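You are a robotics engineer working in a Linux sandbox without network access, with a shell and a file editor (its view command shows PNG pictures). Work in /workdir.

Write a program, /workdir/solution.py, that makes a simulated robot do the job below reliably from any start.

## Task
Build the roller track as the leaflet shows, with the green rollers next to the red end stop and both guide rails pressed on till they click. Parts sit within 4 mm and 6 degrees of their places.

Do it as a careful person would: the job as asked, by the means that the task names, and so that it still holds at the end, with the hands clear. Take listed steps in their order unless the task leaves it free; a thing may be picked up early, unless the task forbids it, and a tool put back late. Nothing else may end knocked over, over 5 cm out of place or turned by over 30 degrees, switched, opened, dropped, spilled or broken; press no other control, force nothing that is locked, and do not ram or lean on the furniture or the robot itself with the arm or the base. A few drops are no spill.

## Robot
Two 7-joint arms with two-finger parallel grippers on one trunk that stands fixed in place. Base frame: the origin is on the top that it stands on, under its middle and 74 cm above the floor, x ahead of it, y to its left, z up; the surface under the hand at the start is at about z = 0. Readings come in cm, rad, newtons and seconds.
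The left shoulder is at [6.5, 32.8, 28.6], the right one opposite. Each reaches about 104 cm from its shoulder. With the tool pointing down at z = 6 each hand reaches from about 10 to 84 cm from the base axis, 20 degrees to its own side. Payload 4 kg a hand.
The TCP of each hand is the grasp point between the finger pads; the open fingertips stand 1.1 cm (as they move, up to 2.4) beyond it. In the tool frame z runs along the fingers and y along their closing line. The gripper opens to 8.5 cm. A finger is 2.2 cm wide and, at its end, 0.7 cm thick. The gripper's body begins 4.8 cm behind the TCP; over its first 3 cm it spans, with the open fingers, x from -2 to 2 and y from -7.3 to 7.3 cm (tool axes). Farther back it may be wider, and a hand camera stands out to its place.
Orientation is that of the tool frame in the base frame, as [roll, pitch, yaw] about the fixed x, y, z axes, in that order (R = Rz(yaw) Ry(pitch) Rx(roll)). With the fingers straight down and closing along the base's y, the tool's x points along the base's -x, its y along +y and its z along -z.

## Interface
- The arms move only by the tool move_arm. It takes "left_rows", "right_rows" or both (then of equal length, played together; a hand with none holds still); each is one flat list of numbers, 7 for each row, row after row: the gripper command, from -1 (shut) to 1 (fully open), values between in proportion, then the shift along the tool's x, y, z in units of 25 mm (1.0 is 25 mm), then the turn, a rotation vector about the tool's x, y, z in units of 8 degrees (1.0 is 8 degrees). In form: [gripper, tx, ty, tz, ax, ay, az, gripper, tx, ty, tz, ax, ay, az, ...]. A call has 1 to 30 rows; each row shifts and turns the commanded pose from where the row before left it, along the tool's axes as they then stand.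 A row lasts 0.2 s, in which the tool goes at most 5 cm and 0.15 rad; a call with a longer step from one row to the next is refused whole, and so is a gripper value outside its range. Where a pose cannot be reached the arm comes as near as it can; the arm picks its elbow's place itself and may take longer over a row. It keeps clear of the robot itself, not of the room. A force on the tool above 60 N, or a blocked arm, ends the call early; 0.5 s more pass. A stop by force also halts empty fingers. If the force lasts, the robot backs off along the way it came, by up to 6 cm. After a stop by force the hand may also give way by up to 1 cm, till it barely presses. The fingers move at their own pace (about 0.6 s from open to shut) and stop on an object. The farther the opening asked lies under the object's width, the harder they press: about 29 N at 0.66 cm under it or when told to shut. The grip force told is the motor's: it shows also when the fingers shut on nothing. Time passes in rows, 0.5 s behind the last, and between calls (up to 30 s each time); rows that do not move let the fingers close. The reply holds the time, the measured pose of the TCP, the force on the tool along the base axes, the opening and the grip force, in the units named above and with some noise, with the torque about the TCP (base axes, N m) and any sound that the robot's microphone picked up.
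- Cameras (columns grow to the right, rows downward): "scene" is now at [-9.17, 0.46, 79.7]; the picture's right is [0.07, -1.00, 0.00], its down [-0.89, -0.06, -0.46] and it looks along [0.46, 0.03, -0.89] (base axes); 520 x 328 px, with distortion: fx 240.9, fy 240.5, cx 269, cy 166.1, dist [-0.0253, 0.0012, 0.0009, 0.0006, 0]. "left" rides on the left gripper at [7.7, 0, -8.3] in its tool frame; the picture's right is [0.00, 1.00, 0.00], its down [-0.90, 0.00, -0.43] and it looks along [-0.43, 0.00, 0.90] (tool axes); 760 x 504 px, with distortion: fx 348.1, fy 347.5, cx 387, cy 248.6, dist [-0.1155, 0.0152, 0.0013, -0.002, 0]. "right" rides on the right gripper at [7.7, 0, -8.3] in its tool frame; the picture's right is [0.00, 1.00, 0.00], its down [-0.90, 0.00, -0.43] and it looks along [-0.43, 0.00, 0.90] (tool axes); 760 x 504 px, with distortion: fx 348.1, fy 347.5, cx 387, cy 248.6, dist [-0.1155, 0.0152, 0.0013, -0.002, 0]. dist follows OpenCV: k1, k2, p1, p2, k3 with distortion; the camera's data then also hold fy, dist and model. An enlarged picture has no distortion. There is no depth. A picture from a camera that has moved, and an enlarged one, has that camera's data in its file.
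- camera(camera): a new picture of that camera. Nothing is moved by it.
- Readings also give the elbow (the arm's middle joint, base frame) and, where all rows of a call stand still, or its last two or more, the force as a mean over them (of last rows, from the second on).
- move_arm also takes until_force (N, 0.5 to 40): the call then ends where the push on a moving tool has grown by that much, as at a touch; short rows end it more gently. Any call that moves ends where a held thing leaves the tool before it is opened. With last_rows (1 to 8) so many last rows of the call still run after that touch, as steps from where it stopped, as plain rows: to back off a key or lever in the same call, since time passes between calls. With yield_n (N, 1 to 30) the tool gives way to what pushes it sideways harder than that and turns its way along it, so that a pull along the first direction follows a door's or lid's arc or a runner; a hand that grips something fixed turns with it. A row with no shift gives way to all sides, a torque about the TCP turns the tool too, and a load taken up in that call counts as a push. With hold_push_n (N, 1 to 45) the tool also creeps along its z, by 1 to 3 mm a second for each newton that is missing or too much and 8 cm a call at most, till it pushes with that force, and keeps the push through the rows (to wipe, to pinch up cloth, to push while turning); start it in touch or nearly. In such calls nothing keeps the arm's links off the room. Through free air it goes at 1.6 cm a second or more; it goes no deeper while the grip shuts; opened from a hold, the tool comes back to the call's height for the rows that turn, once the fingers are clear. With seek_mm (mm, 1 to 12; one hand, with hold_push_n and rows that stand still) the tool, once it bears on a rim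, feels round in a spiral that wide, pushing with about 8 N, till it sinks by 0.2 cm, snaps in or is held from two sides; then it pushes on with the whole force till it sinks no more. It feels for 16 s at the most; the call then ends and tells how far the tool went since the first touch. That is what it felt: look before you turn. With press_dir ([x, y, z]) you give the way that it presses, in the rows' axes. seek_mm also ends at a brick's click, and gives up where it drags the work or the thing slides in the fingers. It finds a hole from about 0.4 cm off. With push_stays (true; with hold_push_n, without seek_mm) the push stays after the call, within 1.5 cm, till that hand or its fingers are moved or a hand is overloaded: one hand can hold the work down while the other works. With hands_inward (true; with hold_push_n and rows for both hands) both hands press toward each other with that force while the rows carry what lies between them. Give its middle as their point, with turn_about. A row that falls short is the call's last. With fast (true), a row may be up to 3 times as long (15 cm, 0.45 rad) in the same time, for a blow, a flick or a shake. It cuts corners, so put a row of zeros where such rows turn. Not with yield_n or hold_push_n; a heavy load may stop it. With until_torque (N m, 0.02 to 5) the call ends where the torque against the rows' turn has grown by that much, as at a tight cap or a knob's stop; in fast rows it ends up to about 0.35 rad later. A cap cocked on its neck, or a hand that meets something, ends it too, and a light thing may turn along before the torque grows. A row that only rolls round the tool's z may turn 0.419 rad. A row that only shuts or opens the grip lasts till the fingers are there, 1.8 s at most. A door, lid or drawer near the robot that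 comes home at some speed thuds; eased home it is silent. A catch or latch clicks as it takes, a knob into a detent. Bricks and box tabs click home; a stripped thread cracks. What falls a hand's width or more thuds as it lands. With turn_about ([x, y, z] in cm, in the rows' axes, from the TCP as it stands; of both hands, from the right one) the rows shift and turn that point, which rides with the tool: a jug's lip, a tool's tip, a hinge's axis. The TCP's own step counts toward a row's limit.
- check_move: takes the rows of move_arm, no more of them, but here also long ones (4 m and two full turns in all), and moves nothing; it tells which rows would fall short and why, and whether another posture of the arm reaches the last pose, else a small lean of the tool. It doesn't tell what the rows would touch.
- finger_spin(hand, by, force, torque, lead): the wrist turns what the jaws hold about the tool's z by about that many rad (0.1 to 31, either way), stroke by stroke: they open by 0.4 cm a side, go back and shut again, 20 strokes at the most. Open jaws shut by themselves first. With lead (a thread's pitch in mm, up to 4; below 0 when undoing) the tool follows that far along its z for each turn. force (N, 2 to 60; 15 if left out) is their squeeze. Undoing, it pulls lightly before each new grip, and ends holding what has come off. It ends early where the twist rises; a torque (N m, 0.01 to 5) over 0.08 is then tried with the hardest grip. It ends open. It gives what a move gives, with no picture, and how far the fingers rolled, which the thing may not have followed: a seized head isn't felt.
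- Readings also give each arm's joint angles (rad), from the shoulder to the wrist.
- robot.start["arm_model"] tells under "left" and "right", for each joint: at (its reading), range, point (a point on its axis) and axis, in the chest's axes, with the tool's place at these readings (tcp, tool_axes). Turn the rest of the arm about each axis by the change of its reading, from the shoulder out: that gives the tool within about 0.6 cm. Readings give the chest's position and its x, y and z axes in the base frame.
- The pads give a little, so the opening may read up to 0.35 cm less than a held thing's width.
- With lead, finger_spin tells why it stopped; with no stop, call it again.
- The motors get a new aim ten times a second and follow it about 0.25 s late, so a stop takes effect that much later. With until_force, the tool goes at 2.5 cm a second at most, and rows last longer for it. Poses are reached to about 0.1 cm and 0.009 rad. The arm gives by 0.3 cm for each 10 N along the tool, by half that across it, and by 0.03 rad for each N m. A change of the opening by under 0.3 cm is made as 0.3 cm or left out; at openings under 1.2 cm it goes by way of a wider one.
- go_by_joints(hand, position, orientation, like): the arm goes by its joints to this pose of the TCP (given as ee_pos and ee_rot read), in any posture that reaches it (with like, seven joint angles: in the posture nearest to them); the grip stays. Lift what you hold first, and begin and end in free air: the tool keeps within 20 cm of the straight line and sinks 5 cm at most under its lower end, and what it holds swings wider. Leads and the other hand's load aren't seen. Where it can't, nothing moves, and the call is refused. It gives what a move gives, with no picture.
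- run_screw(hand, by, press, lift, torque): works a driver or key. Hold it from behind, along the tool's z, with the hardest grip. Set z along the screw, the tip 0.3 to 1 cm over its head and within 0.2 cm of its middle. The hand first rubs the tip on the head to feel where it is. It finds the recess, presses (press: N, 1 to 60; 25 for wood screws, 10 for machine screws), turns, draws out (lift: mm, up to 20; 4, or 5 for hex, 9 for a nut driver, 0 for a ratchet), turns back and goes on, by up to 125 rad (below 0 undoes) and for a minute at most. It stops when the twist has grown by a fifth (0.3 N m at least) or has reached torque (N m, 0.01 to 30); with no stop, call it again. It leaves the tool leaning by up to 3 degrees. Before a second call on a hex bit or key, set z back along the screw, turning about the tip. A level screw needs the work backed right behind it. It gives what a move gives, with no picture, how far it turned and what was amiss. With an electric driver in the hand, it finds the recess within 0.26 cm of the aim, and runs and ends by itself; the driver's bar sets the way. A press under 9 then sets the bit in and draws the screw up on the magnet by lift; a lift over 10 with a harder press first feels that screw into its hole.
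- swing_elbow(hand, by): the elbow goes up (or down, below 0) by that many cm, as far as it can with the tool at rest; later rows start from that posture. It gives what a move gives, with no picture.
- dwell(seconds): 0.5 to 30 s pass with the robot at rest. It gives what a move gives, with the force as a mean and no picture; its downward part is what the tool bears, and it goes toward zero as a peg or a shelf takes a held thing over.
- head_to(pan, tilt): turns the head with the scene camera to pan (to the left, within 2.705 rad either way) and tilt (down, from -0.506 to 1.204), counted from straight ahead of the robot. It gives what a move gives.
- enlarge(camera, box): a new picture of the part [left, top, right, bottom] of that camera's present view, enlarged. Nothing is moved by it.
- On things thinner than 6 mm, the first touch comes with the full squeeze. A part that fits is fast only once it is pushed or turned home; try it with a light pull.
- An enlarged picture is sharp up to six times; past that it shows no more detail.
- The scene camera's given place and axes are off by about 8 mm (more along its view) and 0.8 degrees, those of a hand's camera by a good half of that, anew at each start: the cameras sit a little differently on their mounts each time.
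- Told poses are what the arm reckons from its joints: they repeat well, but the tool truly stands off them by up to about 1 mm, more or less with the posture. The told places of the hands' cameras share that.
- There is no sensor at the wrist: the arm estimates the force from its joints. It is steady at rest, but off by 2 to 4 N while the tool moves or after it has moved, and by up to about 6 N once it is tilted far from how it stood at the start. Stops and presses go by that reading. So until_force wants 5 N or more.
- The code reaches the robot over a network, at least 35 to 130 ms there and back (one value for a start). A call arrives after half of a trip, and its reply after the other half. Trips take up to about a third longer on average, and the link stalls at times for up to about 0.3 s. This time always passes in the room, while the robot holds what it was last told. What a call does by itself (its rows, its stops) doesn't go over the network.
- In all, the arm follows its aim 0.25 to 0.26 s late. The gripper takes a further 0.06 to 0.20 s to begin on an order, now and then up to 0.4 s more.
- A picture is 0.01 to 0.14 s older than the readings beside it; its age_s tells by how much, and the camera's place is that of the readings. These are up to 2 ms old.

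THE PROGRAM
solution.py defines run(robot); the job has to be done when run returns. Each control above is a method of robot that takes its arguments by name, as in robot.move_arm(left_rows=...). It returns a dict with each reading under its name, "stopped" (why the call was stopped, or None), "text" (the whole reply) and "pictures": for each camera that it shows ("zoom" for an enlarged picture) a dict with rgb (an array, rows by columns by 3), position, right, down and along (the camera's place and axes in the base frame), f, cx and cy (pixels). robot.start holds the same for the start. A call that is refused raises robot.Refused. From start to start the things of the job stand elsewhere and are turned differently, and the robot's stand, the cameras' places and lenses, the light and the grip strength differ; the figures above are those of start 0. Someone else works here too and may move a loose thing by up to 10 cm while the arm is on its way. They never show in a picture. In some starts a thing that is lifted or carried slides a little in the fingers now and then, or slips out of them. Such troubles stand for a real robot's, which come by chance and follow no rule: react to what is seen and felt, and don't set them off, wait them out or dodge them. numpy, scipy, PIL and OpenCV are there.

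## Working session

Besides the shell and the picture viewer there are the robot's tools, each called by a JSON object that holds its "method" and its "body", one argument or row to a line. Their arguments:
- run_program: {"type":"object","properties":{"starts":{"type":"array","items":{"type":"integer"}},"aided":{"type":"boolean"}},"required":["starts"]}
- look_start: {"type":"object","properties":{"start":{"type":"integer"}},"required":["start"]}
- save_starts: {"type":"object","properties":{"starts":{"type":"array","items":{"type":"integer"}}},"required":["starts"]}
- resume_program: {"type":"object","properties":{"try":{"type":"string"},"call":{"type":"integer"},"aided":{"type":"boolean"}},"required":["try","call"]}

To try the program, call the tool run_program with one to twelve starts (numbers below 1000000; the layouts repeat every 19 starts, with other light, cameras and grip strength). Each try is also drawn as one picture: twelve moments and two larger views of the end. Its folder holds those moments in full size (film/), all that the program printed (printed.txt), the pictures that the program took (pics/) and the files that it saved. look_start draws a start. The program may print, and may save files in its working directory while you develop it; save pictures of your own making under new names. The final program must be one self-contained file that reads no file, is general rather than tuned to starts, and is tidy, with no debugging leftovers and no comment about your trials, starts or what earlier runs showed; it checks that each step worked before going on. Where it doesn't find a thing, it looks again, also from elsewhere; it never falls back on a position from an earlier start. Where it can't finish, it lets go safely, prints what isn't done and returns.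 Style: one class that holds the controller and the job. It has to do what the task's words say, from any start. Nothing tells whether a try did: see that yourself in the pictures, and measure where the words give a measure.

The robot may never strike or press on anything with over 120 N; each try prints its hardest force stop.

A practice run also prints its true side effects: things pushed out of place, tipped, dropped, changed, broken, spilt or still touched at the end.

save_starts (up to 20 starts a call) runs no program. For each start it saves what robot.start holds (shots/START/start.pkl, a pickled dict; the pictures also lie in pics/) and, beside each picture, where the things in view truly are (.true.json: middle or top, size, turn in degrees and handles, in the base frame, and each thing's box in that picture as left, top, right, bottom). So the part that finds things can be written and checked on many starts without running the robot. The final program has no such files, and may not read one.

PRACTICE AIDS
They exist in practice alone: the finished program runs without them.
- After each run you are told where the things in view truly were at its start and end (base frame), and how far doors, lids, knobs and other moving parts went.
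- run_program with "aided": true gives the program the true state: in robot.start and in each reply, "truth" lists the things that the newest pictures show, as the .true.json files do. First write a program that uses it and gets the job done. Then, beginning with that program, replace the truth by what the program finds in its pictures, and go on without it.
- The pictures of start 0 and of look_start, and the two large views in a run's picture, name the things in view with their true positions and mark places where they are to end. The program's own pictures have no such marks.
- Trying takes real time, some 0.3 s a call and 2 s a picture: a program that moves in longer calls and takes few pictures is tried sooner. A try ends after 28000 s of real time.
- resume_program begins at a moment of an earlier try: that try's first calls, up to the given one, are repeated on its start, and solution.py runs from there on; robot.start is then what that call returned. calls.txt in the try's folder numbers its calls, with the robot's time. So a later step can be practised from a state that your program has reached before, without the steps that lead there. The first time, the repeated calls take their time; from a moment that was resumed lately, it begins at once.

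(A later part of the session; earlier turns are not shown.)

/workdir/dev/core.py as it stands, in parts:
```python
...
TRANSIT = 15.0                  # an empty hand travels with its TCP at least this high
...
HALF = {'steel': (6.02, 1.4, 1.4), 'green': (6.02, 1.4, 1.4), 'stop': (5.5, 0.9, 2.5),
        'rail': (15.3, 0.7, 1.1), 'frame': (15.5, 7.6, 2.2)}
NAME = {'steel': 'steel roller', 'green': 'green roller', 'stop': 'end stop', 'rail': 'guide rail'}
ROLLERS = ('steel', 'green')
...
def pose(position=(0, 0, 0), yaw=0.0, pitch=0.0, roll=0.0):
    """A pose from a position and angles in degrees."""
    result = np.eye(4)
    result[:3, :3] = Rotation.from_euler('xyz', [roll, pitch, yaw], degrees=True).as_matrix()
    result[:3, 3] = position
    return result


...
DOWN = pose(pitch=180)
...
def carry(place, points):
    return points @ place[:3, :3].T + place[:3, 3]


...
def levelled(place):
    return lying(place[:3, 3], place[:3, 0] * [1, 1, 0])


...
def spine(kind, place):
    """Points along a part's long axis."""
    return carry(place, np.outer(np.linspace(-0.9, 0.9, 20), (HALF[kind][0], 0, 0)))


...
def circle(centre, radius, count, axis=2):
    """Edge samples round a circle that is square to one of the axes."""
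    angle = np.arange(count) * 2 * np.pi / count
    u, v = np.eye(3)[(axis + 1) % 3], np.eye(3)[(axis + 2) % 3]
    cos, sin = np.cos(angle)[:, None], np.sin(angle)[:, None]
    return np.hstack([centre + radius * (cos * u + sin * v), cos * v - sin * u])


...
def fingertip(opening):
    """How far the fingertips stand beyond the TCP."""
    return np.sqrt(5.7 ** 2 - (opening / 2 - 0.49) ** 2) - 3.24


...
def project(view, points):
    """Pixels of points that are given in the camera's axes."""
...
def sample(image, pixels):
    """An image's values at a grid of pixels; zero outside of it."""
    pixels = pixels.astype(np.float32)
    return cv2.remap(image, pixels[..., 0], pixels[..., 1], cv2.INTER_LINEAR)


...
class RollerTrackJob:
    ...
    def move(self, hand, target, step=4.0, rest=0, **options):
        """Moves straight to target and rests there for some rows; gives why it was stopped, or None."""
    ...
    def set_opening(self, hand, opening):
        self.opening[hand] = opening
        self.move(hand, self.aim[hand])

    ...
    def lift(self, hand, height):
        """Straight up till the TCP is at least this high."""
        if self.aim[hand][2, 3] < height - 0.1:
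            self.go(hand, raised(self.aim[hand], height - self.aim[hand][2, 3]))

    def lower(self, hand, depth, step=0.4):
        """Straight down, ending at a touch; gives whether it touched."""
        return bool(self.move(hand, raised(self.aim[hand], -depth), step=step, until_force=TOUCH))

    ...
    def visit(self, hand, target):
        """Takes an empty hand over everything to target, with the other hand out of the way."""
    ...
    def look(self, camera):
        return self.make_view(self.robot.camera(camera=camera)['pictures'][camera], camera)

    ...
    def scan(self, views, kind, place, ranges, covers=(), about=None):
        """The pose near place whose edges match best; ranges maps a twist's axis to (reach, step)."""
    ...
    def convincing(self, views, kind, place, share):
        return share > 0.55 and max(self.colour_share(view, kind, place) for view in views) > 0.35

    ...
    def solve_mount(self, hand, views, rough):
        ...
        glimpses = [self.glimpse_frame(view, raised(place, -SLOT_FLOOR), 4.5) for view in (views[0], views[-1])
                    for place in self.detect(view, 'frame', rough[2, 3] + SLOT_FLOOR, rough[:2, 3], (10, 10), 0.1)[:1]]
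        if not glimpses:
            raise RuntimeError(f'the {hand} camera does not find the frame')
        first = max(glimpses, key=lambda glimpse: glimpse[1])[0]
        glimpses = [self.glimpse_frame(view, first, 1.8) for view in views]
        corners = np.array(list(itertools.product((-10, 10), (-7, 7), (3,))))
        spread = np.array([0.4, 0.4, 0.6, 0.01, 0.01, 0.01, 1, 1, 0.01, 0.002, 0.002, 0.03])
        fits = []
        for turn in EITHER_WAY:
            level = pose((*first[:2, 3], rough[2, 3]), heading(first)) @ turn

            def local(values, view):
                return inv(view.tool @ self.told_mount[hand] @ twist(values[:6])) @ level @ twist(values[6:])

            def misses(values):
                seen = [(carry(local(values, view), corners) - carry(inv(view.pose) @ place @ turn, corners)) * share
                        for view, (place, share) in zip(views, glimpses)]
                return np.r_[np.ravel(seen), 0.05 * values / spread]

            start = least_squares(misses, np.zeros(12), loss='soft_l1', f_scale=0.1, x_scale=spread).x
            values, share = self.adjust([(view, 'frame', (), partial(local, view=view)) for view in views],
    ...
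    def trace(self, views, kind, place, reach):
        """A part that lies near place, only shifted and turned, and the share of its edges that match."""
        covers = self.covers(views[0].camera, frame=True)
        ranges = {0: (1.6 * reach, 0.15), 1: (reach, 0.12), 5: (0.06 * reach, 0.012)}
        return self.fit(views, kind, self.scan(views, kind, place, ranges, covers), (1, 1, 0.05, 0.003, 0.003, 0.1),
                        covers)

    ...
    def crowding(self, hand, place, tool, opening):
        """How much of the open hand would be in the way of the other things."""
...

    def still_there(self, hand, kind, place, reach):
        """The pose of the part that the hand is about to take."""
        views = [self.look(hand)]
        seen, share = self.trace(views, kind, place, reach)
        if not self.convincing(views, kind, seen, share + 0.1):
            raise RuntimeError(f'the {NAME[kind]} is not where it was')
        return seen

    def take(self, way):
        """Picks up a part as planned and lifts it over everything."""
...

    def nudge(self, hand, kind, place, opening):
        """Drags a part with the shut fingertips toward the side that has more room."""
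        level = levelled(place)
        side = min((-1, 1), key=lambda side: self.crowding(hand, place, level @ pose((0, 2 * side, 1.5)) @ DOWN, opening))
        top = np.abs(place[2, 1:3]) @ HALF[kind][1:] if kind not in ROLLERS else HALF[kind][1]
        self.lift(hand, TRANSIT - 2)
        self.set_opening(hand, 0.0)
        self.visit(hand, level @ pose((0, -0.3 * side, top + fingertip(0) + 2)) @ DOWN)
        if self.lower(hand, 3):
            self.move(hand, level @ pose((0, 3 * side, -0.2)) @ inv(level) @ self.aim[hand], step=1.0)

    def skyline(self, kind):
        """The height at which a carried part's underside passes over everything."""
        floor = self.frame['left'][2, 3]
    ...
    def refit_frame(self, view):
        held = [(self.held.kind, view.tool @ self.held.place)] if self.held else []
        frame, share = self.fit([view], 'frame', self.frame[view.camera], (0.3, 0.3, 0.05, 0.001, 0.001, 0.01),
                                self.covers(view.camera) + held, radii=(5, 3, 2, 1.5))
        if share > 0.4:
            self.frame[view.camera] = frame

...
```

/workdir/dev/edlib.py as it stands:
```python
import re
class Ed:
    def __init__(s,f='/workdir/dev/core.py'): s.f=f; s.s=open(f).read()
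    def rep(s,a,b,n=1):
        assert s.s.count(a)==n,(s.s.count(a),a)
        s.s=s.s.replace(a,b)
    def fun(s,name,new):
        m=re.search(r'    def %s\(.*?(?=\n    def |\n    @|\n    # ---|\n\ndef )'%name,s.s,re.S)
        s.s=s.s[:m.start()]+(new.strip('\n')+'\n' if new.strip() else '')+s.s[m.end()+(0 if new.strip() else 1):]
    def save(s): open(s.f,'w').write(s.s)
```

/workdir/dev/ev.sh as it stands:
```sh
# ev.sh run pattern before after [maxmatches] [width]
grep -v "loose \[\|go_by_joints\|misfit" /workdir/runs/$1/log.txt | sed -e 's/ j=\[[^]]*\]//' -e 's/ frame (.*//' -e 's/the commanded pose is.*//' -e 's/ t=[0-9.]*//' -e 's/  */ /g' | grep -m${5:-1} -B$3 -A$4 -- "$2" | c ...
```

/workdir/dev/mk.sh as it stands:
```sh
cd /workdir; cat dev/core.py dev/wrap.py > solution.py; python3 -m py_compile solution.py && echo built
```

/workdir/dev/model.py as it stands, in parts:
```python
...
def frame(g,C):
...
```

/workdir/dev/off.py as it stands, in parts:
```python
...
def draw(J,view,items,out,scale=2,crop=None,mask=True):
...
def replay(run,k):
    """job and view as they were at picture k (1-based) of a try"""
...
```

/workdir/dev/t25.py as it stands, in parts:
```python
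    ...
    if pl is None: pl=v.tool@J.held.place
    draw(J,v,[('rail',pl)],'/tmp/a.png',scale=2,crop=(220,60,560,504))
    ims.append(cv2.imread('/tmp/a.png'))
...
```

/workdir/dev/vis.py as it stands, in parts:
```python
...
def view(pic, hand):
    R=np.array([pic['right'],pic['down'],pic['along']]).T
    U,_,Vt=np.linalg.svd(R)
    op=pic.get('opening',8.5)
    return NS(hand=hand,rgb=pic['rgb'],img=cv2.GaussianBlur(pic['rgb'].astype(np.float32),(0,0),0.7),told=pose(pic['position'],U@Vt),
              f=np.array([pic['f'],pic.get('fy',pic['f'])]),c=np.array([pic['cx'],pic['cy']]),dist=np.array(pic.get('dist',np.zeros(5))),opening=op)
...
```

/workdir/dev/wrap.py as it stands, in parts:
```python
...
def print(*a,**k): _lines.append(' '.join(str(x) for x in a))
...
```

```bash
cd /workdir/dev; export OMP_NUM_THREADS=1; grep -n -A3 "PIC 9[0-9] " ../runs/031_start3/log.txt | cut -c1-200 | head -50
```

```text
511:  [306] PIC 90 right (26.51 34.89 13.14 | 0.1 22.1 -89.8)
512-      inhand (0.05 0.02 2.70 | 0.0 22.6 0.0) at (26.50 34.91 10.44 | 0.1 -0.4 -89.9) sh [1.0, 1.0, 1.0] frame (32.50 14.91 1.18 | -0.1 -0.1 0.4)
513-  [307] t=529.9 go_by_joints right (37.49 24.20 13.48 | 0.1 22.1 -89.8) F[1.9, 0.1, -1.3] o=1.8 g=32.6 j=[55, 43, 0, 79, -19, 40, 47]
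514- DROP stop share 0.84 (44.71 17.07 13.72 | 0.1 22.5 -89.6)
--
526:  [319] PIC 91 left (26.96 14.10 21.00 | -0.1 -0.1 89.9)
527-  [320] t=548.8 go_by_joints left (39.03 20.06 21.00 | -0.0 -0.1 89.9) F[-0.2, 0.1, 0.5] o=8.52 g=0.0 j=[21, 13, 0, 111, 0, 55, 68]
528:  [321] PIC 92 left (39.03 20.06 21.00 | -0.0 -0.1 89.9)
529-      stop (43.53 23.85 5.63 | 89.4 42.7 89.3) share 0.88 col 1.00 ok
530-    loose [('rail', '(33.49 -14.51 2.34 | 0.1 0.0 0.1)'), ('rail', '(33.50 -18.84 2.33 | -0.1 0.0 0.3)'), ('stop', '(43.53 23.85 5.63 | 89.4 42.7 89.3)')]
531-  take left stop (43.53 23.85 5.63 | -89.4 -42.7 -90.7) grip (-3.70 -1.50 0.00 | 90.0 0.0 -0.0) open 6.4 cost -17.5 SIDE
--
535:  [326] PIC 93 left (43.55 32.71 9.74 | 0.4 -42.9 -90.6)
536-      stop (43.51 23.80 5.59 | -89.4 -42.7 -90.5) share 0.90 col 0.76 ok
537-  [329] t=595.1 move_arm left (43.51 27.54 4.21 | 0.4 -42.9 -90.6) F[-1.2, 0.3, -1.5] o=6.4 g=0.1 j=[-26, 48, -5, 114, -49, 48, -23]
538:  [330] PIC 94 left (43.51 27.54 4.21 | 0.4 -42.9 -90.6)
539-      stop (43.52 23.77 5.61 | -89.5 -42.8 -90.4) share 1.10 col 0.06 NO
540-Setback: the end stop is not where it was
541-STEP 6 stop t 596.5
--
545:  [335] PIC 95 left (26.97 24.55 20.96 | -0.0 -0.1 89.9)
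546-  [336] t=606.5 go_by_joints left (39.03 30.57 20.98 | 0.2 -0.1 90.0) F[-1.2, 0.6, 1.8] o=8.52 g=0.0 j=[5, 10, 1, 114, 0, 55, 86]
547:  [337] PIC 96 left (39.03 30.57 20.98 | 0.2 -0.1 90.0)
548-      stop (43.54 23.84 5.82 | 87.1 43.3 88.7) share 0.83 col 1.00 ok
549-    loose [('rail', '(33.49 -14.51 2.34 | 0.1 0.0 0.1)'), ('rail', '(33.50 -18.84 2.33 | -0.1 0.0 0.3)'), ('stop', '(43.54 23.84 5.82 | 87.1 43.3 88.7)')]
550-  take left stop (43.54 23.84 5.82 | -87.1 -43.3 -91.3) grip (-3.70 -1.50 0.00 | 90.0 0.0 -0.0) open 6.4 cost -16.3 SIDE
--
554:  [342] PIC 97 left (43.33 32.67 9.81 | 3.0 -43.5 -91.4)
555-      stop (43.53 23.81 5.65 | -87.2 -43.3 -90.4) share 0.94 col 0.79 ok
556-  [344] t=652.8 move_arm left (43.48 27.47 4.17 | 2.9 -43.2 -90.6) F[-0.7, 1.0, 0.5] o=6.4 g=0.1 j=[-26, 47, -4, 116, -54, 47, -18]
557:  [345] PIC 98 left (43.48 27.47 4.17 | 2.9 -43.2 -90.6)
558-      stop (43.52 23.76 5.63 | -87.3 -43.2 -90.5) share 0.97 col 0.09 NO
559-Setback: the end stop is not where it was
560-STEP 6 stop t 654.1
--
564:  [350] PIC 99 left (27.00 24.48 20.99 | 0.0 -0.1 90.2)
565-  [351] t=664.7 go_by_joints left (38.98 30.54 21.00 | 0.1 -0.1 90.2) F[-0.2, -0.1, 0.9] o=8.47 g=0.0 j=[6, 10, 2, 114, 0, 55, 86]
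566-  [352] PIC 100 left (38.98 30.54 21.00 | 0.1 -0.1 90.2)
567-      stop (43.57 23.86 5.65 | 87.8 43.1 89.0) share 0.88 col 1.00 ok
```

```bash
cd /workdir/dev; export OMP_NUM_THREADS=1; cat > t30.py <<'E'
from off import *
J,v=replay('031_start3',94)
p=pose((43.52,23.77,5.61),-90.4,-42.8,-89.5)
draw(J,v,[('stop',p)],'/tmp/a.png',scale=1)
im=cv2.imread('/tmp/a.png')
kind='stop';place=p
across = np.cross(place[:3, 0], (0, 0, 1)) * HALF[kind][1]
top = spine(kind, place) + [0, 0, 0.6 * np.abs(place[2, 1:3]) @ HALF[kind][1:]]
pixels = project(v, carry(inv(v.pose), np.array([top + side * across for side in (-0.7, 0, 0.7)])))
for q in pixels.reshape(-1,2): cv2.circle(im,(int(q[0]),int(q[1])),2,(0,255,0),-1)
m=cv2.cvtColor((v.colour['stop']*255).astype(np.uint8),cv2.COLOR_GRAY2BGR)
cv2.imwrite('/tmp/a.png',np.hstack([im,m]))
print(sample(v.image,pixels)[1].round())
E
python3 t30.py
```

```text
[[161.  70.  59.]
 [159.  72.  62.]
 [166.  77.  65.]
 [169.  79.  67.]
 [169.  80.  68.]
 [169.  83.  71.]
 [170.  86.  73.]
 [175.  89.  75.]
 [181.  92.  79.]
 [184.  94.  80.]
 [188.  97.  83.]
 [191.  99.  84.]
 [194. 102.  87.]
 [196. 104.  89.]
 [197. 105.  89.]
 [198. 106.  90.]
 [201. 109.  93.]
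 [202. 109.  93.]
 [203. 111.  95.]
 [205. 113.  97.]]
```

View /tmp/a.png

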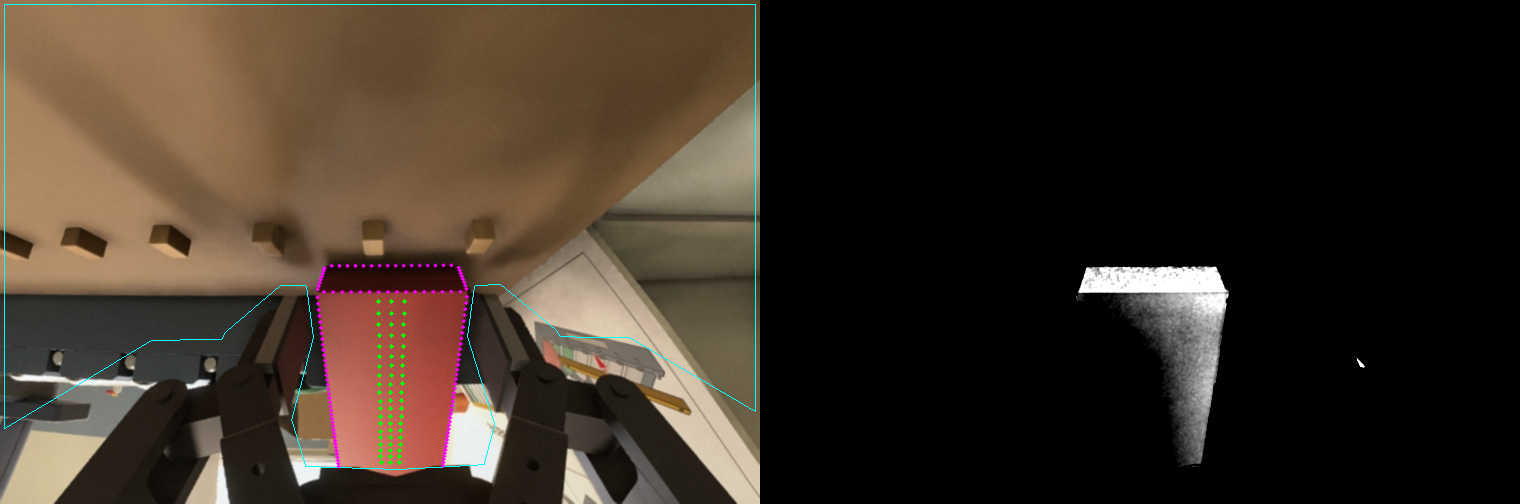

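```bash
cd /workdir/dev; export OMP_NUM_THREADS=1; cp core.py core_v4.py; cat > e40.py <<'E'
from edlib import *
e=Ed()
e.fun('still_there','''
    def still_there(self, hand, kind, place, reach):
        """The pose of the part that the hand is about to take; clear edges will do where glare hides its colour."""
        views = [self.look(hand)]
        seen, share = self.trace(views, kind, place, reach)
        if share < 0.8 and not self.convincing(views, kind, seen, share + 0.1):
            raise RuntimeError(f'the {NAME[kind]} is not where it was')
        return seen
''')
e.fun('nudge','''
    def nudge(self, hand, kind, place, opening):
        """Drags a part with the shut fingertips toward the side that has more room."""
        level = levelled(place)
        _, side = min((self.crowding(hand, place, level @ pose((0, 2 * side, 1.5)) @ DOWN, opening), side)
                      for side in (-1, 1))
        top = HALF[kind][1] if kind in ROLLERS else np.abs(place[2, 1:3]) @ HALF[kind][1:]
        self.lift(hand, TRANSIT - 2)
        self.set_opening(hand, 0.0)
        self.visit(hand, level @ pose((0, -0.3 * side, top + fingertip(0) + 2)) @ DOWN)
        if self.lower(hand, 3):
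            self.move(hand, level @ pose((0, 3 * side, -0.2)) @ inv(level) @ self.aim[hand], step=1.0)
''')
e.rep('''        fits = []
        for ranges in ({}, {0: (2.0, 0.1), 2: (1.2, 0.2), 4: (0.28, 0.0175)}):
            place = self.scan([view], held.kind, view.tool @ held.place, ranges, about=view.tool)
            place = self.scan([view], held.kind, place, {0: (0.2, 0.1), 1: (0.2, 0.05), 2: (0.3, 0.1), 4: (0.03, 0.01)},
                              about=view.tool)
''','''        slipped = {0: (2.0, 0.1), 2: (1.2, 0.2), 4: (0.28, 0.0175)}
        fine = {0: (0.2, 0.1), 1: (0.2, 0.05), 2: (0.3, 0.1), 4: (0.03, 0.01)}
        fits = []
        for ranges in ({}, slipped):
            place = self.scan([view], held.kind, view.tool @ held.place, ranges, about=view.tool)
            place = self.scan([view], held.kind, place, fine, about=view.tool)
''')
e.save()
E
python3 e40.py; awk 'length>120{print FILENAME":"FNR": "length}' core.py; python3 -m pyflakes core.py 2>&1 | head; python3 - <<'E'
import re,ast
s=open('/workdir/dev/core.py').read()
t=ast.parse(s)
names=set()
for n in ast.walk(t):
    if isinstance(n,(ast.FunctionDef,)): names.add(n.name)
for n in t.body:
    if isinstance(n,ast.Assign):
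        for x in ast.walk(n.targets[0]):
            if isinstance(x,ast.Name): names.add(x.id)
for n in sorted(names):
    c=len(re.findall(r'\b'+n+r'\b',s))
    if c<2: print('unused',n)
E
sh mk.sh
```

```text
python3.13: No module named pyflakes
unused __init__
built
```

{"method": "run_program", "body": {
  "starts": [12,13,14,15,16,17,18],
  "aided": true
}}

```text
start 12: the program ran to its end; ended at 468 s after 287 calls; force stops 0; side effects: none; picture: runs/032_start12/film.png
truly, at the start (base frame, cm): steel roller middle [32.5, 35.0, 2.6], turned 0.0 degrees; steel roller middle [44.5, 35.0, 2.6], turned 0.0 degrees; steel roller middle [32.5, -29.5, 2.6], turned 0.0 degrees; steel roller middle [44.5, -29.5, 2.6], turned 0.0 degrees; green brake roller middle [38.5, 35.0, 2.6], turned 0.0 degrees; green brake roller middle [38.5, -29.5, 2.6], turned 0.0 degrees; end stop middle [26.5, 35.0, 3.7], turned 0.0 degrees; guide rail middle [33.5, -14.5, 2.3], turned 0.0 degrees; guide rail middle [33.5, -18.9, 2.3], turned 0.0 degrees; bundle of card pads middle [60.6, 57.0, 1.4], turned -87.0 degrees; brown work board middle [32.5, 5.0, 0.9], turned -90.0 degrees; leaflet middle [59.9, 8.0, 13.3], turned -90.0 degrees; track frame middle [32.5, 15.0, 4.1], turned 0.0 degrees
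truly, at the end (base frame, cm): steel roller middle [34.6, 15.0, 4.6], turned 0.0 degrees; steel roller middle [30.2, 14.9, 4.6], turned 0.0 degrees; steel roller middle [25.9, 15.0, 4.6], turned 0.0 degrees; steel roller middle [21.4, 15.0, 4.6], turned 0.0 degrees; green brake roller middle [39.1, 14.9, 4.6], turned 0.0 degrees; green brake roller middle [43.4, 14.9, 4.6], turned 0.0 degrees; end stop middle [46.7, 14.9, 6.7], turned 0.0 degrees; guide rail middle [32.5, 21.8, 6.7], turned 0.0 degrees; guide rail middle [32.5, 8.0, 6.7], turned 0.0 degrees; orange t-shirt middle [59.7, -34.8, 4.0], its own corners (two of the hem, then the upper outer ends) [[55.3, -35.4, 0.6], [59.8, -35.5, 0.5], [65.2, -42.5, 0.5], [58.4, -23.7, 0.5]], the middle of its top edge [64.4, -33.2, 0.6], 19% lying open; white clothes tub middle [59.9, -34.0, 3.8], turned -90.0 degrees; bundle of card pads middle [60.6, 57.0, 1.4], turned -87.0 degrees; track frame middle [32.5, 14.9, 4.1], turned 0.0 degrees; leaflet middle [59.9, 8.0, 13.3], turned -90.0 degrees
The roller track is built.
calls 287 pics 80 t 467.8 cpu 65 maxelb 37.01

start 13: the program ran to its end; ended at 449 s after 284 calls; force stops 0; side effects: none; picture: runs/032_start13/film.png
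truly, at the start (base frame, cm): steel roller middle [32.5, 35.0, 2.6], turned 0.0 degrees; steel roller middle [44.5, 35.0, 2.6], turned 0.0 degrees; steel roller middle [32.5, -29.5, 2.6], turned 0.0 degrees; steel roller middle [44.5, -29.5, 2.6], turned 0.0 degrees; green brake roller middle [38.5, 35.0, 2.6], turned 0.0 degrees; green brake roller middle [38.5, -29.5, 2.6], turned 0.0 degrees; end stop middle [26.5, 35.0, 3.7], turned 0.0 degrees; guide rail middle [33.5, -14.5, 2.3], turned 0.0 degrees; guide rail middle [33.5, -18.9, 2.3], turned 0.0 degrees; bundle of card pads middle [60.6, 57.0, 1.4], turned -87.0 degrees; leaflet middle [59.9, 8.0, 13.3], turned -90.0 degrees; brown work board middle [32.5, 5.0, 0.9], turned -90.0 degrees; track frame middle [32.5, 15.0, 4.1], turned 0.0 degrees
truly, at the end (base frame, cm): steel roller middle [34.7, 14.9, 4.6], turned 0.0 degrees; steel roller middle [30.3, 14.9, 4.6], turned 0.0 degrees; steel roller middle [25.8, 14.9, 4.6], turned 0.0 degrees; steel roller middle [21.4, 14.9, 4.6], turned 0.0 degrees; green brake roller middle [39.0, 14.9, 4.6], turned 0.0 degrees; green brake roller middle [43.5, 14.9, 4.6], turned 0.0 degrees; end stop middle [46.7, 15.0, 6.7], turned 0.0 degrees; guide rail middle [32.5, 21.8, 6.7], turned 0.0 degrees; guide rail middle [32.5, 8.0, 6.7], turned 0.0 degrees; orange t-shirt middle [59.7, -34.8, 4.0], its own corners (two of the hem, then the upper outer ends) [[55.3, -35.4, 0.6], [59.8, -35.5, 0.5], [65.2, -42.5, 0.5], [58.4, -23.7, 0.5]], the middle of its top edge [64.4, -33.2, 0.6], 19% lying open; white clothes tub middle [59.9, -34.0, 3.8], turned -90.0 degrees; bundle of card pads middle [60.6, 57.0, 1.4], turned -87.0 degrees; track frame middle [32.5,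 14.9, 4.1], turned 0.0 degrees; leaflet middle [59.9, 8.0, 13.3], turned -90.0 degrees
The roller track is built.
calls 284 pics 80 t 448.9 cpu 66 maxelb 38.3

start 14: the program ran to its end; ended at 468 s after 285 calls; force stops 0; side effects: none; picture: runs/032_start14/film.png
truly, at the start (base frame, cm): steel roller middle [32.5, 35.0, 2.6], turned 0.0 degrees; steel roller middle [44.5, 35.0, 2.6], turned 0.0 degrees; steel roller middle [32.5, -29.5, 2.6], turned 0.0 degrees; steel roller middle [44.5, -29.5, 2.6], turned 0.0 degrees; green brake roller middle [38.5, 35.0, 2.6], turned 0.0 degrees; green brake roller middle [38.5, -29.5, 2.6], turned 0.0 degrees; end stop middle [26.5, 35.0, 3.7], turned 0.0 degrees; guide rail middle [33.5, -14.5, 2.3], turned 0.0 degrees; guide rail middle [33.5, -18.9, 2.3], turned 0.0 degrees; brown work board middle [32.5, 5.0, 0.9], turned -90.0 degrees; leaflet middle [59.9, 8.0, 13.3], turned -90.0 degrees; track frame middle [32.5, 15.0, 4.1], turned 0.0 degrees; bundle of card pads middle [60.6, 57.0, 1.4], turned -87.0 degrees
truly, at the end (base frame, cm): steel roller middle [34.6, 14.9, 4.6], turned 0.0 degrees; steel roller middle [30.2, 14.9, 4.6], turned 0.0 degrees; steel roller middle [25.9, 15.0, 4.6], turned 0.0 degrees; steel roller middle [21.5, 14.9, 4.6], turned 0.0 degrees; green brake roller middle [39.0, 14.9, 4.6], turned 0.0 degrees; green brake roller middle [43.4, 14.9, 4.6], turned 0.0 degrees; end stop middle [46.7, 14.8, 6.7], turned 0.0 degrees; guide rail middle [32.5, 21.8, 6.7], turned 0.0 degrees; guide rail middle [32.5, 8.0, 6.7], turned 0.0 degrees; orange t-shirt middle [59.7, -34.8, 4.0], its own corners (two of the hem, then the upper outer ends) [[55.3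, -35.4, 0.6], [59.8, -35.5, 0.5], [65.2, -42.5, 0.5], [58.4, -23.7, 0.5]], the middle of its top edge [64.4, -33.2, 0.6], 19% lying open; white clothes tub middle [59.9, -34.0, 3.8], turned -90.0 degrees; bundle of card pads middle [60.6, 57.0, 1.4], turned -87.0 degrees; track frame middle [32.5, 14.9, 4.1], turned 0.0 degrees; leaflet middle [59.9, 8.0, 13.3], turned -90.0 degrees
Setback: the steel roller is not in its seat
The roller track is built.
calls 285 pics 82 t 468.1 cpu 89 maxelb 35.7

start 15: the program ran to its end; ended at 470 s after 284 calls; force stops 0; side effects: none; picture: runs/032_start15/film.png
truly, at the start (base frame, cm): steel roller middle [32.5, 35.0, 2.6], turned 0.0 degrees; steel roller middle [44.5, 35.0, 2.6], turned 0.0 degrees; steel roller middle [32.5, -29.5, 2.6], turned 0.0 degrees; steel roller middle [44.5, -29.5, 2.6], turned 0.0 degrees; green brake roller middle [38.5, 35.0, 2.6], turned 0.0 degrees; green brake roller middle [38.5, -29.5, 2.6], turned 0.0 degrees; end stop middle [26.5, 35.0, 3.7], turned 0.0 degrees; guide rail middle [33.5, -14.5, 2.3], turned 0.0 degrees; guide rail middle [33.5, -18.9, 2.3], turned 0.0 degrees; brown work board middle [32.5, 5.0, 0.9], turned -90.0 degrees; track frame middle [32.5, 15.0, 4.1], turned 0.0 degrees; leaflet middle [59.9, 8.0, 13.3], turned -90.0 degrees; bundle of card pads middle [60.6, 57.0, 1.4], turned -87.0 degrees
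truly, at the end (base frame, cm): steel roller middle [34.6, 14.9, 4.6], turned 0.0 degrees; steel roller middle [30.3, 14.9, 4.6], turned 0.0 degrees; steel roller middle [25.9, 14.9, 4.6], turned 0.0 degrees; steel roller middle [21.5, 14.9, 4.6], turned 0.0 degrees; green brake roller middle [39.0, 14.9, 4.6], turned 0.0 degrees; green brake roller middle [43.4, 14.9, 4.6], turned 0.0 degrees; end stop middle [46.7, 14.9, 6.7], turned 0.0 degrees; guide rail middle [32.5, 21.8, 6.7], turned 0.0 degrees; guide rail middle [32.5, 8.0, 6.7], turned 0.0 degrees; orange t-shirt middle [59.7, -34.7, 4.0], its own corners (two of the hem, then the upper outer ends) [[55.3, -35.4, 0.6], [59.8, -35.5, 0.5], [65.2, -42.5, 0.5], [58.4, -23.7, 0.5]], the middle of its top edge [64.4, -33.2, 0.6], 19% lying open; white clothes tub middle [59.9, -34.0, 3.8], turned -90.0 degrees; bundle of card pads middle [60.6, 57.0, 1.4], turned -87.0 degrees; track frame middle [32.5, 14.9, 4.1], turned 0.0 degrees; leaflet middle [59.9, 8.0, 13.3], turned -90.0 degrees
The roller track is built.
calls 284 pics 82 t 470.2 cpu 65 maxelb 36.41

start 16: the program ran to its end; ended at 478 s after 305 calls; force stops 0; side effects: none; picture: runs/032_start16/film.png
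truly, at the start (base frame, cm): steel roller middle [32.5, 35.0, 2.6], turned 0.0 degrees; steel roller middle [44.5, 35.0, 2.6], turned 0.0 degrees; steel roller middle [32.5, -29.5, 2.6], turned 0.0 degrees; steel roller middle [44.5, -29.5, 2.6], turned 0.0 degrees; green brake roller middle [38.5, 35.0, 2.6], turned 0.0 degrees; green brake roller middle [38.5, -29.5, 2.6], turned 0.0 degrees; end stop middle [26.5, 35.0, 3.7], turned 0.0 degrees; guide rail middle [33.5, -14.5, 2.3], turned 0.0 degrees; guide rail middle [33.5, -18.9, 2.3], turned 0.0 degrees; brown work board middle [32.5, 5.0, 0.9], turned -90.0 degrees; leaflet middle [59.9, 8.0, 13.3], turned -90.0 degrees; bundle of card pads middle [60.6, 57.0, 1.4], turned -87.0 degrees; track frame middle [32.5, 15.0, 4.1], turned 0.0 degrees
truly, at the end (base frame, cm): steel roller middle [34.6, 15.1, 4.6], turned 0.0 degrees; steel roller middle [30.2, 14.9, 4.6], turned 0.0 degrees; steel roller middle [25.9, 15.0, 4.6], turned 0.0 degrees; steel roller middle [21.5, 14.8, 4.6], turned 0.0 degrees; green brake roller middle [39.0, 15.0, 4.6], turned 0.0 degrees; green brake roller middle [43.4, 14.8, 4.6], turned 0.0 degrees; end stop middle [46.7, 14.9, 6.7], turned 0.0 degrees; guide rail middle [32.5, 21.8, 6.7], turned 0.0 degrees; guide rail middle [32.5, 8.0, 6.7], turned 0.0 degrees; orange t-shirt middle [59.7, -34.7, 4.0], its own corners (two of the hem, then the upper outer ends) [[55.3, -35.4, 0.6], [59.8, -35.5, 0.5], [65.2, -42.5, 0.5], [58.4, -23.7, 0.5]], the middle of its top edge [64.4, -33.2, 0.6], 19% lying open; white clothes tub middle [59.9, -34.0, 3.8], turned -90.0 degrees; bundle of card pads middle [60.6, 57.0, 1.4], turned -87.0 degrees; track frame middle [32.5,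 14.9, 4.1], turned 0.0 degrees; leaflet middle [59.9, 8.0, 13.3], turned -90.0 degrees
Setback: the green roller is not in the fingers
The roller track is built.
calls 305 pics 84 t 478.0 cpu 74 maxelb 35.81

start 17: the program ran to its end; ended at 450 s after 290 calls; force stops 0; side effects: none; picture: runs/032_start17/film.png
truly, at the start (base frame, cm): steel roller middle [32.5, 35.0, 2.6], turned 0.0 degrees; steel roller middle [44.5, 35.0, 2.6], turned 0.0 degrees; steel roller middle [32.5, -29.5, 2.6], turned 0.0 degrees; steel roller middle [44.5, -29.5, 2.6], turned 0.0 degrees; green brake roller middle [38.5, 35.0, 2.6], turned 0.0 degrees; green brake roller middle [38.5, -29.5, 2.6], turned 0.0 degrees; end stop middle [26.5, 35.0, 3.7], turned 0.0 degrees; guide rail middle [33.5, -14.5, 2.3], turned 0.0 degrees; guide rail middle [33.5, -18.9, 2.3], turned 0.0 degrees; brown work board middle [32.5, 5.0, 0.9], turned -90.0 degrees; track frame middle [32.5, 15.0, 4.1], turned 0.0 degrees; leaflet middle [59.9, 8.0, 13.3], turned -90.0 degrees; bundle of card pads middle [60.6, 57.0, 1.4], turned -87.0 degrees
truly, at the end (base frame, cm): steel roller middle [34.6, 15.0, 4.6], turned 0.0 degrees; steel roller middle [30.2, 14.9, 4.6], turned 0.0 degrees; steel roller middle [25.8, 14.9, 4.6], turned 0.0 degrees; steel roller middle [21.5, 14.9, 4.6], turned 0.0 degrees; green brake roller middle [39.0, 14.8, 4.6], turned 0.0 degrees; green brake roller middle [43.4, 14.9, 4.6], turned 0.0 degrees; end stop middle [46.7, 14.8, 6.7], turned 0.0 degrees; guide rail middle [32.5, 21.8, 6.7], turned 0.0 degrees; guide rail middle [32.5, 8.0, 6.7], turned 0.0 degrees; orange t-shirt middle [59.7, -34.8, 4.0], its own corners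 (two of the hem, then the upper outer ends) [[55.3, -35.4, 0.6], [59.8, -35.5, 0.5], [65.2, -42.5, 0.5], [58.4, -23.7, 0.5]], the middle of its top edge [64.4, -33.2, 0.6], 19% lying open; white clothes tub middle [59.9, -34.0, 3.8], turned -90.0 degrees; bundle of card pads middle [60.6, 57.0, 1.4], turned -87.0 degrees; track frame middle [32.5, 14.9, 4.1], turned 0.0 degrees; leaflet middle [59.9, 8.0, 13.3], turned -90.0 degrees
The roller track is built.
calls 290 pics 83 t 450.0 cpu 67 maxelb 35.7

start 18: the program ran to its end; ended at 451 s after 286 calls; force stops 0; side effects: none; picture: runs/032_start18/film.png
truly, at the start (base frame, cm): steel roller middle [32.5, 35.0, 2.6], turned 0.0 degrees; steel roller middle [44.5, 35.0, 2.6], turned 0.0 degrees; steel roller middle [32.5, -29.5, 2.6], turned 0.0 degrees; steel roller middle [44.5, -29.5, 2.6], turned 0.0 degrees; green brake roller middle [38.5, 35.0, 2.6], turned 0.0 degrees; green brake roller middle [38.5, -29.5, 2.6], turned 0.0 degrees; end stop middle [26.5, 35.0, 3.7], turned 0.0 degrees; guide rail middle [33.5, -14.5, 2.3], turned 0.0 degrees; guide rail middle [33.5, -18.9, 2.3], turned 0.0 degrees; brown work board middle [32.5, 5.0, 0.9], turned -90.0 degrees; leaflet middle [59.9, 8.0, 13.3], turned -90.0 degrees; track frame middle [32.5, 15.0, 4.1], turned 0.0 degrees; bundle of card pads middle [60.6, 57.0, 1.4], turned -87.0 degrees
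truly, at the end (base frame, cm): steel roller middle [34.7, 14.9, 4.6], turned 0.0 degrees; steel roller middle [30.3, 14.8, 4.6], turned 0.0 degrees; steel roller middle [25.8, 15.0, 4.6], turned 0.0 degrees; steel roller middle [21.4, 14.9, 4.6], turned 0.0 degrees; green brake roller middle [39.0, 14.9, 4.6], turned 0.0 degrees; green brake roller middle [43.4, 14.9, 4.6], turned 0.0 degrees; end stop middle [46.8, 14.9, 6.7], turned 0.0 degrees; guide rail middle [32.5, 21.8, 6.7], turned 0.0 degrees; guide rail middle [32.5, 8.0, 6.7], turned 0.0 degrees; orange t-shirt middle [59.7, -34.7, 4.0], its own corners (two of the hem, then the upper outer ends) [[55.3, -35.4, 0.6], [59.8, -35.5, 0.5], [65.2, -42.5, 0.5], [58.4, -23.7, 0.5]], the middle of its top edge [64.4, -33.2, 0.6], 19% lying open; white clothes tub middle [59.9, -34.0, 3.8], turned -90.0 degrees; bundle of card pads middle [60.6, 57.0, 1.4], turned -87.0 degrees; track frame middle [32.5, 14.9, 4.1], turned 0.0 degrees; leaflet middle [59.9, 8.0, 13.3], turned -90.0 degrees
Not done: green roller of step 5
calls 286 pics 81 t 451.3 cpu 69 maxelb 35.72
```

```bash
cd /workdir; sh dev/ev.sh runs/032_start14 "Setback" 10 12 1 170; echo ======; sh dev/ev.sh runs/032_start16 "Setback" 14 16 1 170; echo ======; tail -32 runs/032_start18/log.txt | cut -c1-170
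```

```text
======
======
      misfit 0.03 0.59
  [272] PIC 80 right (25.95 7.92 15.03 | -0.1 12.5 0.2)
      rail (32.51 8.01 7.00 | -0.0 -0.3 0.3) share 1.10 col 0.98 ok
      misfit 0.06 0.39
  [273] t=427.4 go_by_joints right (32.48 8.00 15.21 | 0.0 0.1 0.2) F[0.1, -1.3, 2.2] o=2.11 g=0.0 j=[56, 33, 0, 91, 0, 55, 123]
  [276] t=431.6 move_arm right (32.52 7.99 10.31 | -0.1 0.1 0.2) F[-1.7, -0.8, 2.0] o=0.0 g=31.2 j=[56, 37, -1, 94, 0, 48, 122] TOUCH
  [277] t=434.6 move_arm right (32.45 7.98 10.20 | 0.1 0.0 0.2) F[-6.9, -9.9, 32.3] o=0.0 g=31.0 j=[55, 37, -1, 94, 1, 48, 122] heard: snap
  [280] t=441.9 go_by_joints right (32.42 14.87 22.17 | -0.0 0.0 -89.8) F[-0.7, -3.4, 1.6] o=0.0 g=32.4 j=[60, 35, 0, 71, 0, 72, 29]
  [282] PIC 81 right (32.43 14.86 22.14 | -0.0 0.0 -89.8)
      steel (21.43 14.76 4.58 | -0.1 -0.3 90.1) share 1.03 col 0.75 ok
      misfit 0.19 0.11
      steel (25.81 14.83 4.58 | -0.1 -0.2 90.1) share 1.03 col 0.73 ok
      misfit 0.14 0.08
      steel (30.28 14.66 4.47 | -0.1 0.2 90.2) share 0.95 col 0.71 ok
      misfit 0.15 -0.04
      steel (34.70 14.69 4.45 | -0.1 0.0 90.2) share 0.93 col 0.71 ok
      misfit 0.14 -0.08
      green (39.05 14.62 4.64 | -0.1 0.1 90.1) share 0.52 col 1.00 NO
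      green (43.46 14.86 4.63 | -0.1 0.0 90.2) share 0.89 col 0.99 ok
      misfit 0.15 0.08
      stop (46.93 14.90 6.62 | -0.3 0.1 90.3) share 1.04 col 1.00 ok
      misfit 0.23 -0.06
      rail (32.42 21.82 6.73 | -0.2 -0.4 0.3) share 1.06 col 1.00 ok
      misfit 0.22 0.13
      rail (32.52 7.99 6.71 | 0.0 0.0 0.2) share 1.08 col 1.00 ok
      misfit 0.17 0.08
  [283] t=445.5 go_by_joints right (34.33 0.13 23.14 | -0.0 0.1 -89.8) F[0.5, -1.3, 0.3] o=8.46 g=0.0 j=[48, 21, 0, 94, 0, 64, 40]
  [284] t=447.3 go_by_joints right (36.17 -14.63 24.07 | -0.0 0.1 -89.8) F[1.6, -1.8, 1.1] o=8.46 g=0.0 j=[32, 10, 2, 107, 0, 61, 59]
  [285] t=449.3 go_by_joints right (38.10 -29.36 25.04 | -0.0 0.1 -89.8) F[-0.7, -1.1, -0.9] o=8.46 g=0.0 j=[11, 5, 5, 111, 0, 62, 84]
  [286] t=451.3 go_by_joints right (40.04 -44.08 25.99 | -0.0 0.1 -89.8) F[1.1, -2.0, 0.9] o=8.46 g=0.0 j=[-15, 9, 3, 104, 0, 65, 109]
Not done: green roller of step 5
calls 286 pics 81 t 451.3 cpu 69 maxelb 35.72grep: /workdir/runs/runs/032_start14/log.txt: No such file or directory
grep: /workdir/runs/runs/032_start16/log.txt: No such file or directory
```

```bash
cd /workdir; sh dev/ev.sh 032_start14 "Setback" 10 14 1 170; echo ======; sh dev/ev.sh 032_start16 "Setback" 14 18 1 170; cd dev; cat > t31.py <<'E'
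from off import *
J,v=replay('032_start18',81)
J.refit_frame(v)
items=[]
for step,(kind,seat) in J.fitted.items():
    covers=[(o,p) for o,p in J.covers('right') if norm(p[:3,3]-(J.frame['right']@seat)[:3,3])>0.1]
    if step in (4,5,3): items.append((kind,J.frame['right']@seat,covers))
draw(J,v,items,'/tmp/a.png',scale=2)
E
OMP_NUM_THREADS=1 python3 t31.py
```

```text
 inhand (0.01 -0.01 1.51 | -0.0 -0.2 0.2) at (30.34 15.01 9.28 | -0.2 0.3 90.0) sh [0.97, 0.92, 0.92]
 TRUTH steel roller (30.3, 14.9, 7.8) 0 0 (6.4, 9.2)
 [114] PIC 34 left (30.33 14.99 9.38 | -0.2 0.1 90.2)
 inhand (0.00 -0.01 1.52 | -0.0 -0.1 0.2) at (30.33 14.98 7.86 | -0.2 0.2 90.0) sh [0.72, 0.89, 0.89]
 [115] move_arm left (30.35 14.92 6.17 | -0.3 -0.1 90.3) F[-0.8, -0.5, -2.1] o=2.72 g=32.9 TOUCH
 TRUTH steel roller (30.3, 14.9, 4.6) 0 0 (3.2, 6.0)
 [116] PIC 35 left (30.35 14.92 6.17 | -0.3 -0.1 90.3)
 inhand (-0.00 -0.01 1.52 | -0.0 -0.3 0.1) at (30.35 14.92 4.65 | -0.3 0.1 90.2) sh [0.73, 1.0, 1.0]
 [119] PIC 36 left (30.29 14.95 15.02 | -0.4 -0.0 90.3)
 steel (30.36 14.94 4.63 | -0.1 -0.5 90.2) share 0.51 col 1.00 NO
Setback: the steel roller is not in its seat
STEP 2 steel t 229.5
 SURVEY (np.float64(14.95),) {'fallen': 'steel'}
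 [122] PIC 37 left (26.97 11.97 21.04 | -0.0 0.0 89.9)
 [124] PIC 38 left (39.02 17.99 20.97 | 0.1 0.0 90.0)
 steel (30.47 14.72 4.77 | -0.9 4.1 91.5) share 0.63 col 1.00 ok
STEP 3 steel t 234.3
 take left steel (32.56 35.05 2.61 | 0.0 -0.0 90.0) grip (0.00 0.00 1.50 | 0.0 -0.0 0.0) open 3.4 cost -1.2 
 [127] move_arm left (32.54 34.99 11.60 | 0.1 0.0 89.9) F[0.3, -0.5, -1.1] o=8.48 g=0.1
 [129] PIC 39 left (32.55 35.00 11.62 | 0.1 0.0 89.9)
 steel (32.51 35.05 2.61 | 0.0 -0.0 89.9) share 0.89 col 0.92 ok
 [131] move_arm left (32.51 35.07 4.05 | 0.1 0.0 89.9) F[0.5, -1.2, -1.6] o=3.4 g=0.0
 [132] PIC 40 left (32.51 35.07 4.05 | 0.1 0.0 89.9)
 TRUTH steel roller (32.4, 35.0, 9.2) 0 0 (7.9, 10.6)
 [135] PIC 41 left (32.43 35.04 10.73 | 0.1 0.0 89.9)
======
 [161] PIC 48 left (38.96 15.03 9.34 | 0.0 -0.1 90.2)
 inhand (0.01 0.02 1.46 | 0.0 -0.3 -0.0) at (38.97 15.02 7.88 | 0.0 0.2 90.3) sh [0.82, 1.0, 1.0]
 [162] move_arm left (39.06 15.07 6.09 | 0.0 -0.1 90.2) F[1.0, -1.0, 0.8] o=2.72 g=35.8 TOUCH
 TRUTH green brake roller (39.1, 15.0, 4.6) 0 0 (3.2, 6.0)
 [163] PIC 49 left (39.06 15.07 6.09 | 0.0 -0.1 90.2)
 inhand (0.00 0.01 1.44 | 0.0 -0.4 -0.1) at (39.07 15.06 4.65 | 0.0 0.3 90.4) sh [0.77, 0.97, 0.97]
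 [166] PIC 50 left (38.95 15.08 15.02 | -0.1 0.0 90.2)
 green (39.04 15.06 4.66 | -0.1 0.1 90.4) share 1.06 col 1.00 ok
STEP 5 green t 287.9
 take right green (38.48 -29.54 2.58 | 0.0 -0.0 -90.3) grip (0.00 0.00 1.50 | 0.0 -0.0 0.0) open 4.199999999999999 cost -2.8 
 [172] move_arm right (38.46 -29.53 11.61 | -0.1 0.2 -90.4) F[0.3, -0.4, 2.2] o=3.57 g=0.2
 [174] PIC 51 right (38.46 -29.53 11.61 | -0.1 0.2 -90.4)
 [176] move_arm right (38.43 -29.53 4.12 | -0.2 0.2 -90.4) F[-0.1, -0.5, 1.8] o=4.25 g=0.0
 [177] PIC 52 right (38.43 -29.53 4.12 | -0.2 0.2 -90.4)
Setback: the green roller is not in the fingers
STEP 5 green t 307.9
 SURVEY (np.float64(-29.48),) {'fallen': 'green'}
 [184] PIC 53 right (27.05 -32.46 21.03 | -0.1 0.0 -90.0)
 [186] PIC 54 right (39.01 -26.44 20.97 | -0.2 -0.1 -89.9)
 green (38.41 -29.60 2.69 | -0.0 -0.0 89.3) share 0.82 col 1.00 ok
 take right green (38.41 -29.60 2.69 | 0.0 0.0 -90.7) grip (0.00 0.00 1.50 | 0.0 -0.0 0.0) open 4.199999999999999 cost -2.8 
 [188] move_arm right (38.41 -29.58 11.69 | -0.1 -0.1 -90.5) F[0.6, 0.0, 1.4] o=8.53 g=0.0
 [190] PIC 55 right (38.40 -29.57 11.70 | -0.1 0.0 -90.5)
 [192] move_arm right (38.41 -29.58 4.14 | -0.2 -0.1 -90.5) F[0.7, 0.2, 2.1] o=4.22 g=0.0
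 [193] PIC 56 right (38.41 -29.58 4.14 | -0.2 -0.1 -90.5)
 TRUTH green brake roller (38.5, -29.6, 9.3) 0 26 (7.5, 11.2)
 [196] PIC 57 right (38.42 -29.58 10.91 | -0.1 0.0 -90.5)
 inhand (0.07 0.02 1.58 | 0.0 0.8 0.2) at (38.39 -29.53 9.33 | -0.1 -0.8 -90.7) sh [1.0, 0.94, 0.94]
 TRUTH green brake roller (43.4, 14.9, 9.3) 0 26 (7.4, 11.3)
 [200] PIC 58 right (43.36 14.86 10.86 | 0.2 0.6 -90.0)
 inhand (0.03 0.03 1.53 | 0.0 -0.1 0.2) at (43.34 14.91 9.33 | 0.2 0.8 -90.2) sh [0.94, 1.0, 1.0]
 TRUTH green brake roller (43.3, 15.0, 7.9) 0 26 (6.0, 9.8)
 [206] PIC 59 right (43.32 14.97 9.44 | 0.2 -0.2 -90.1)
```

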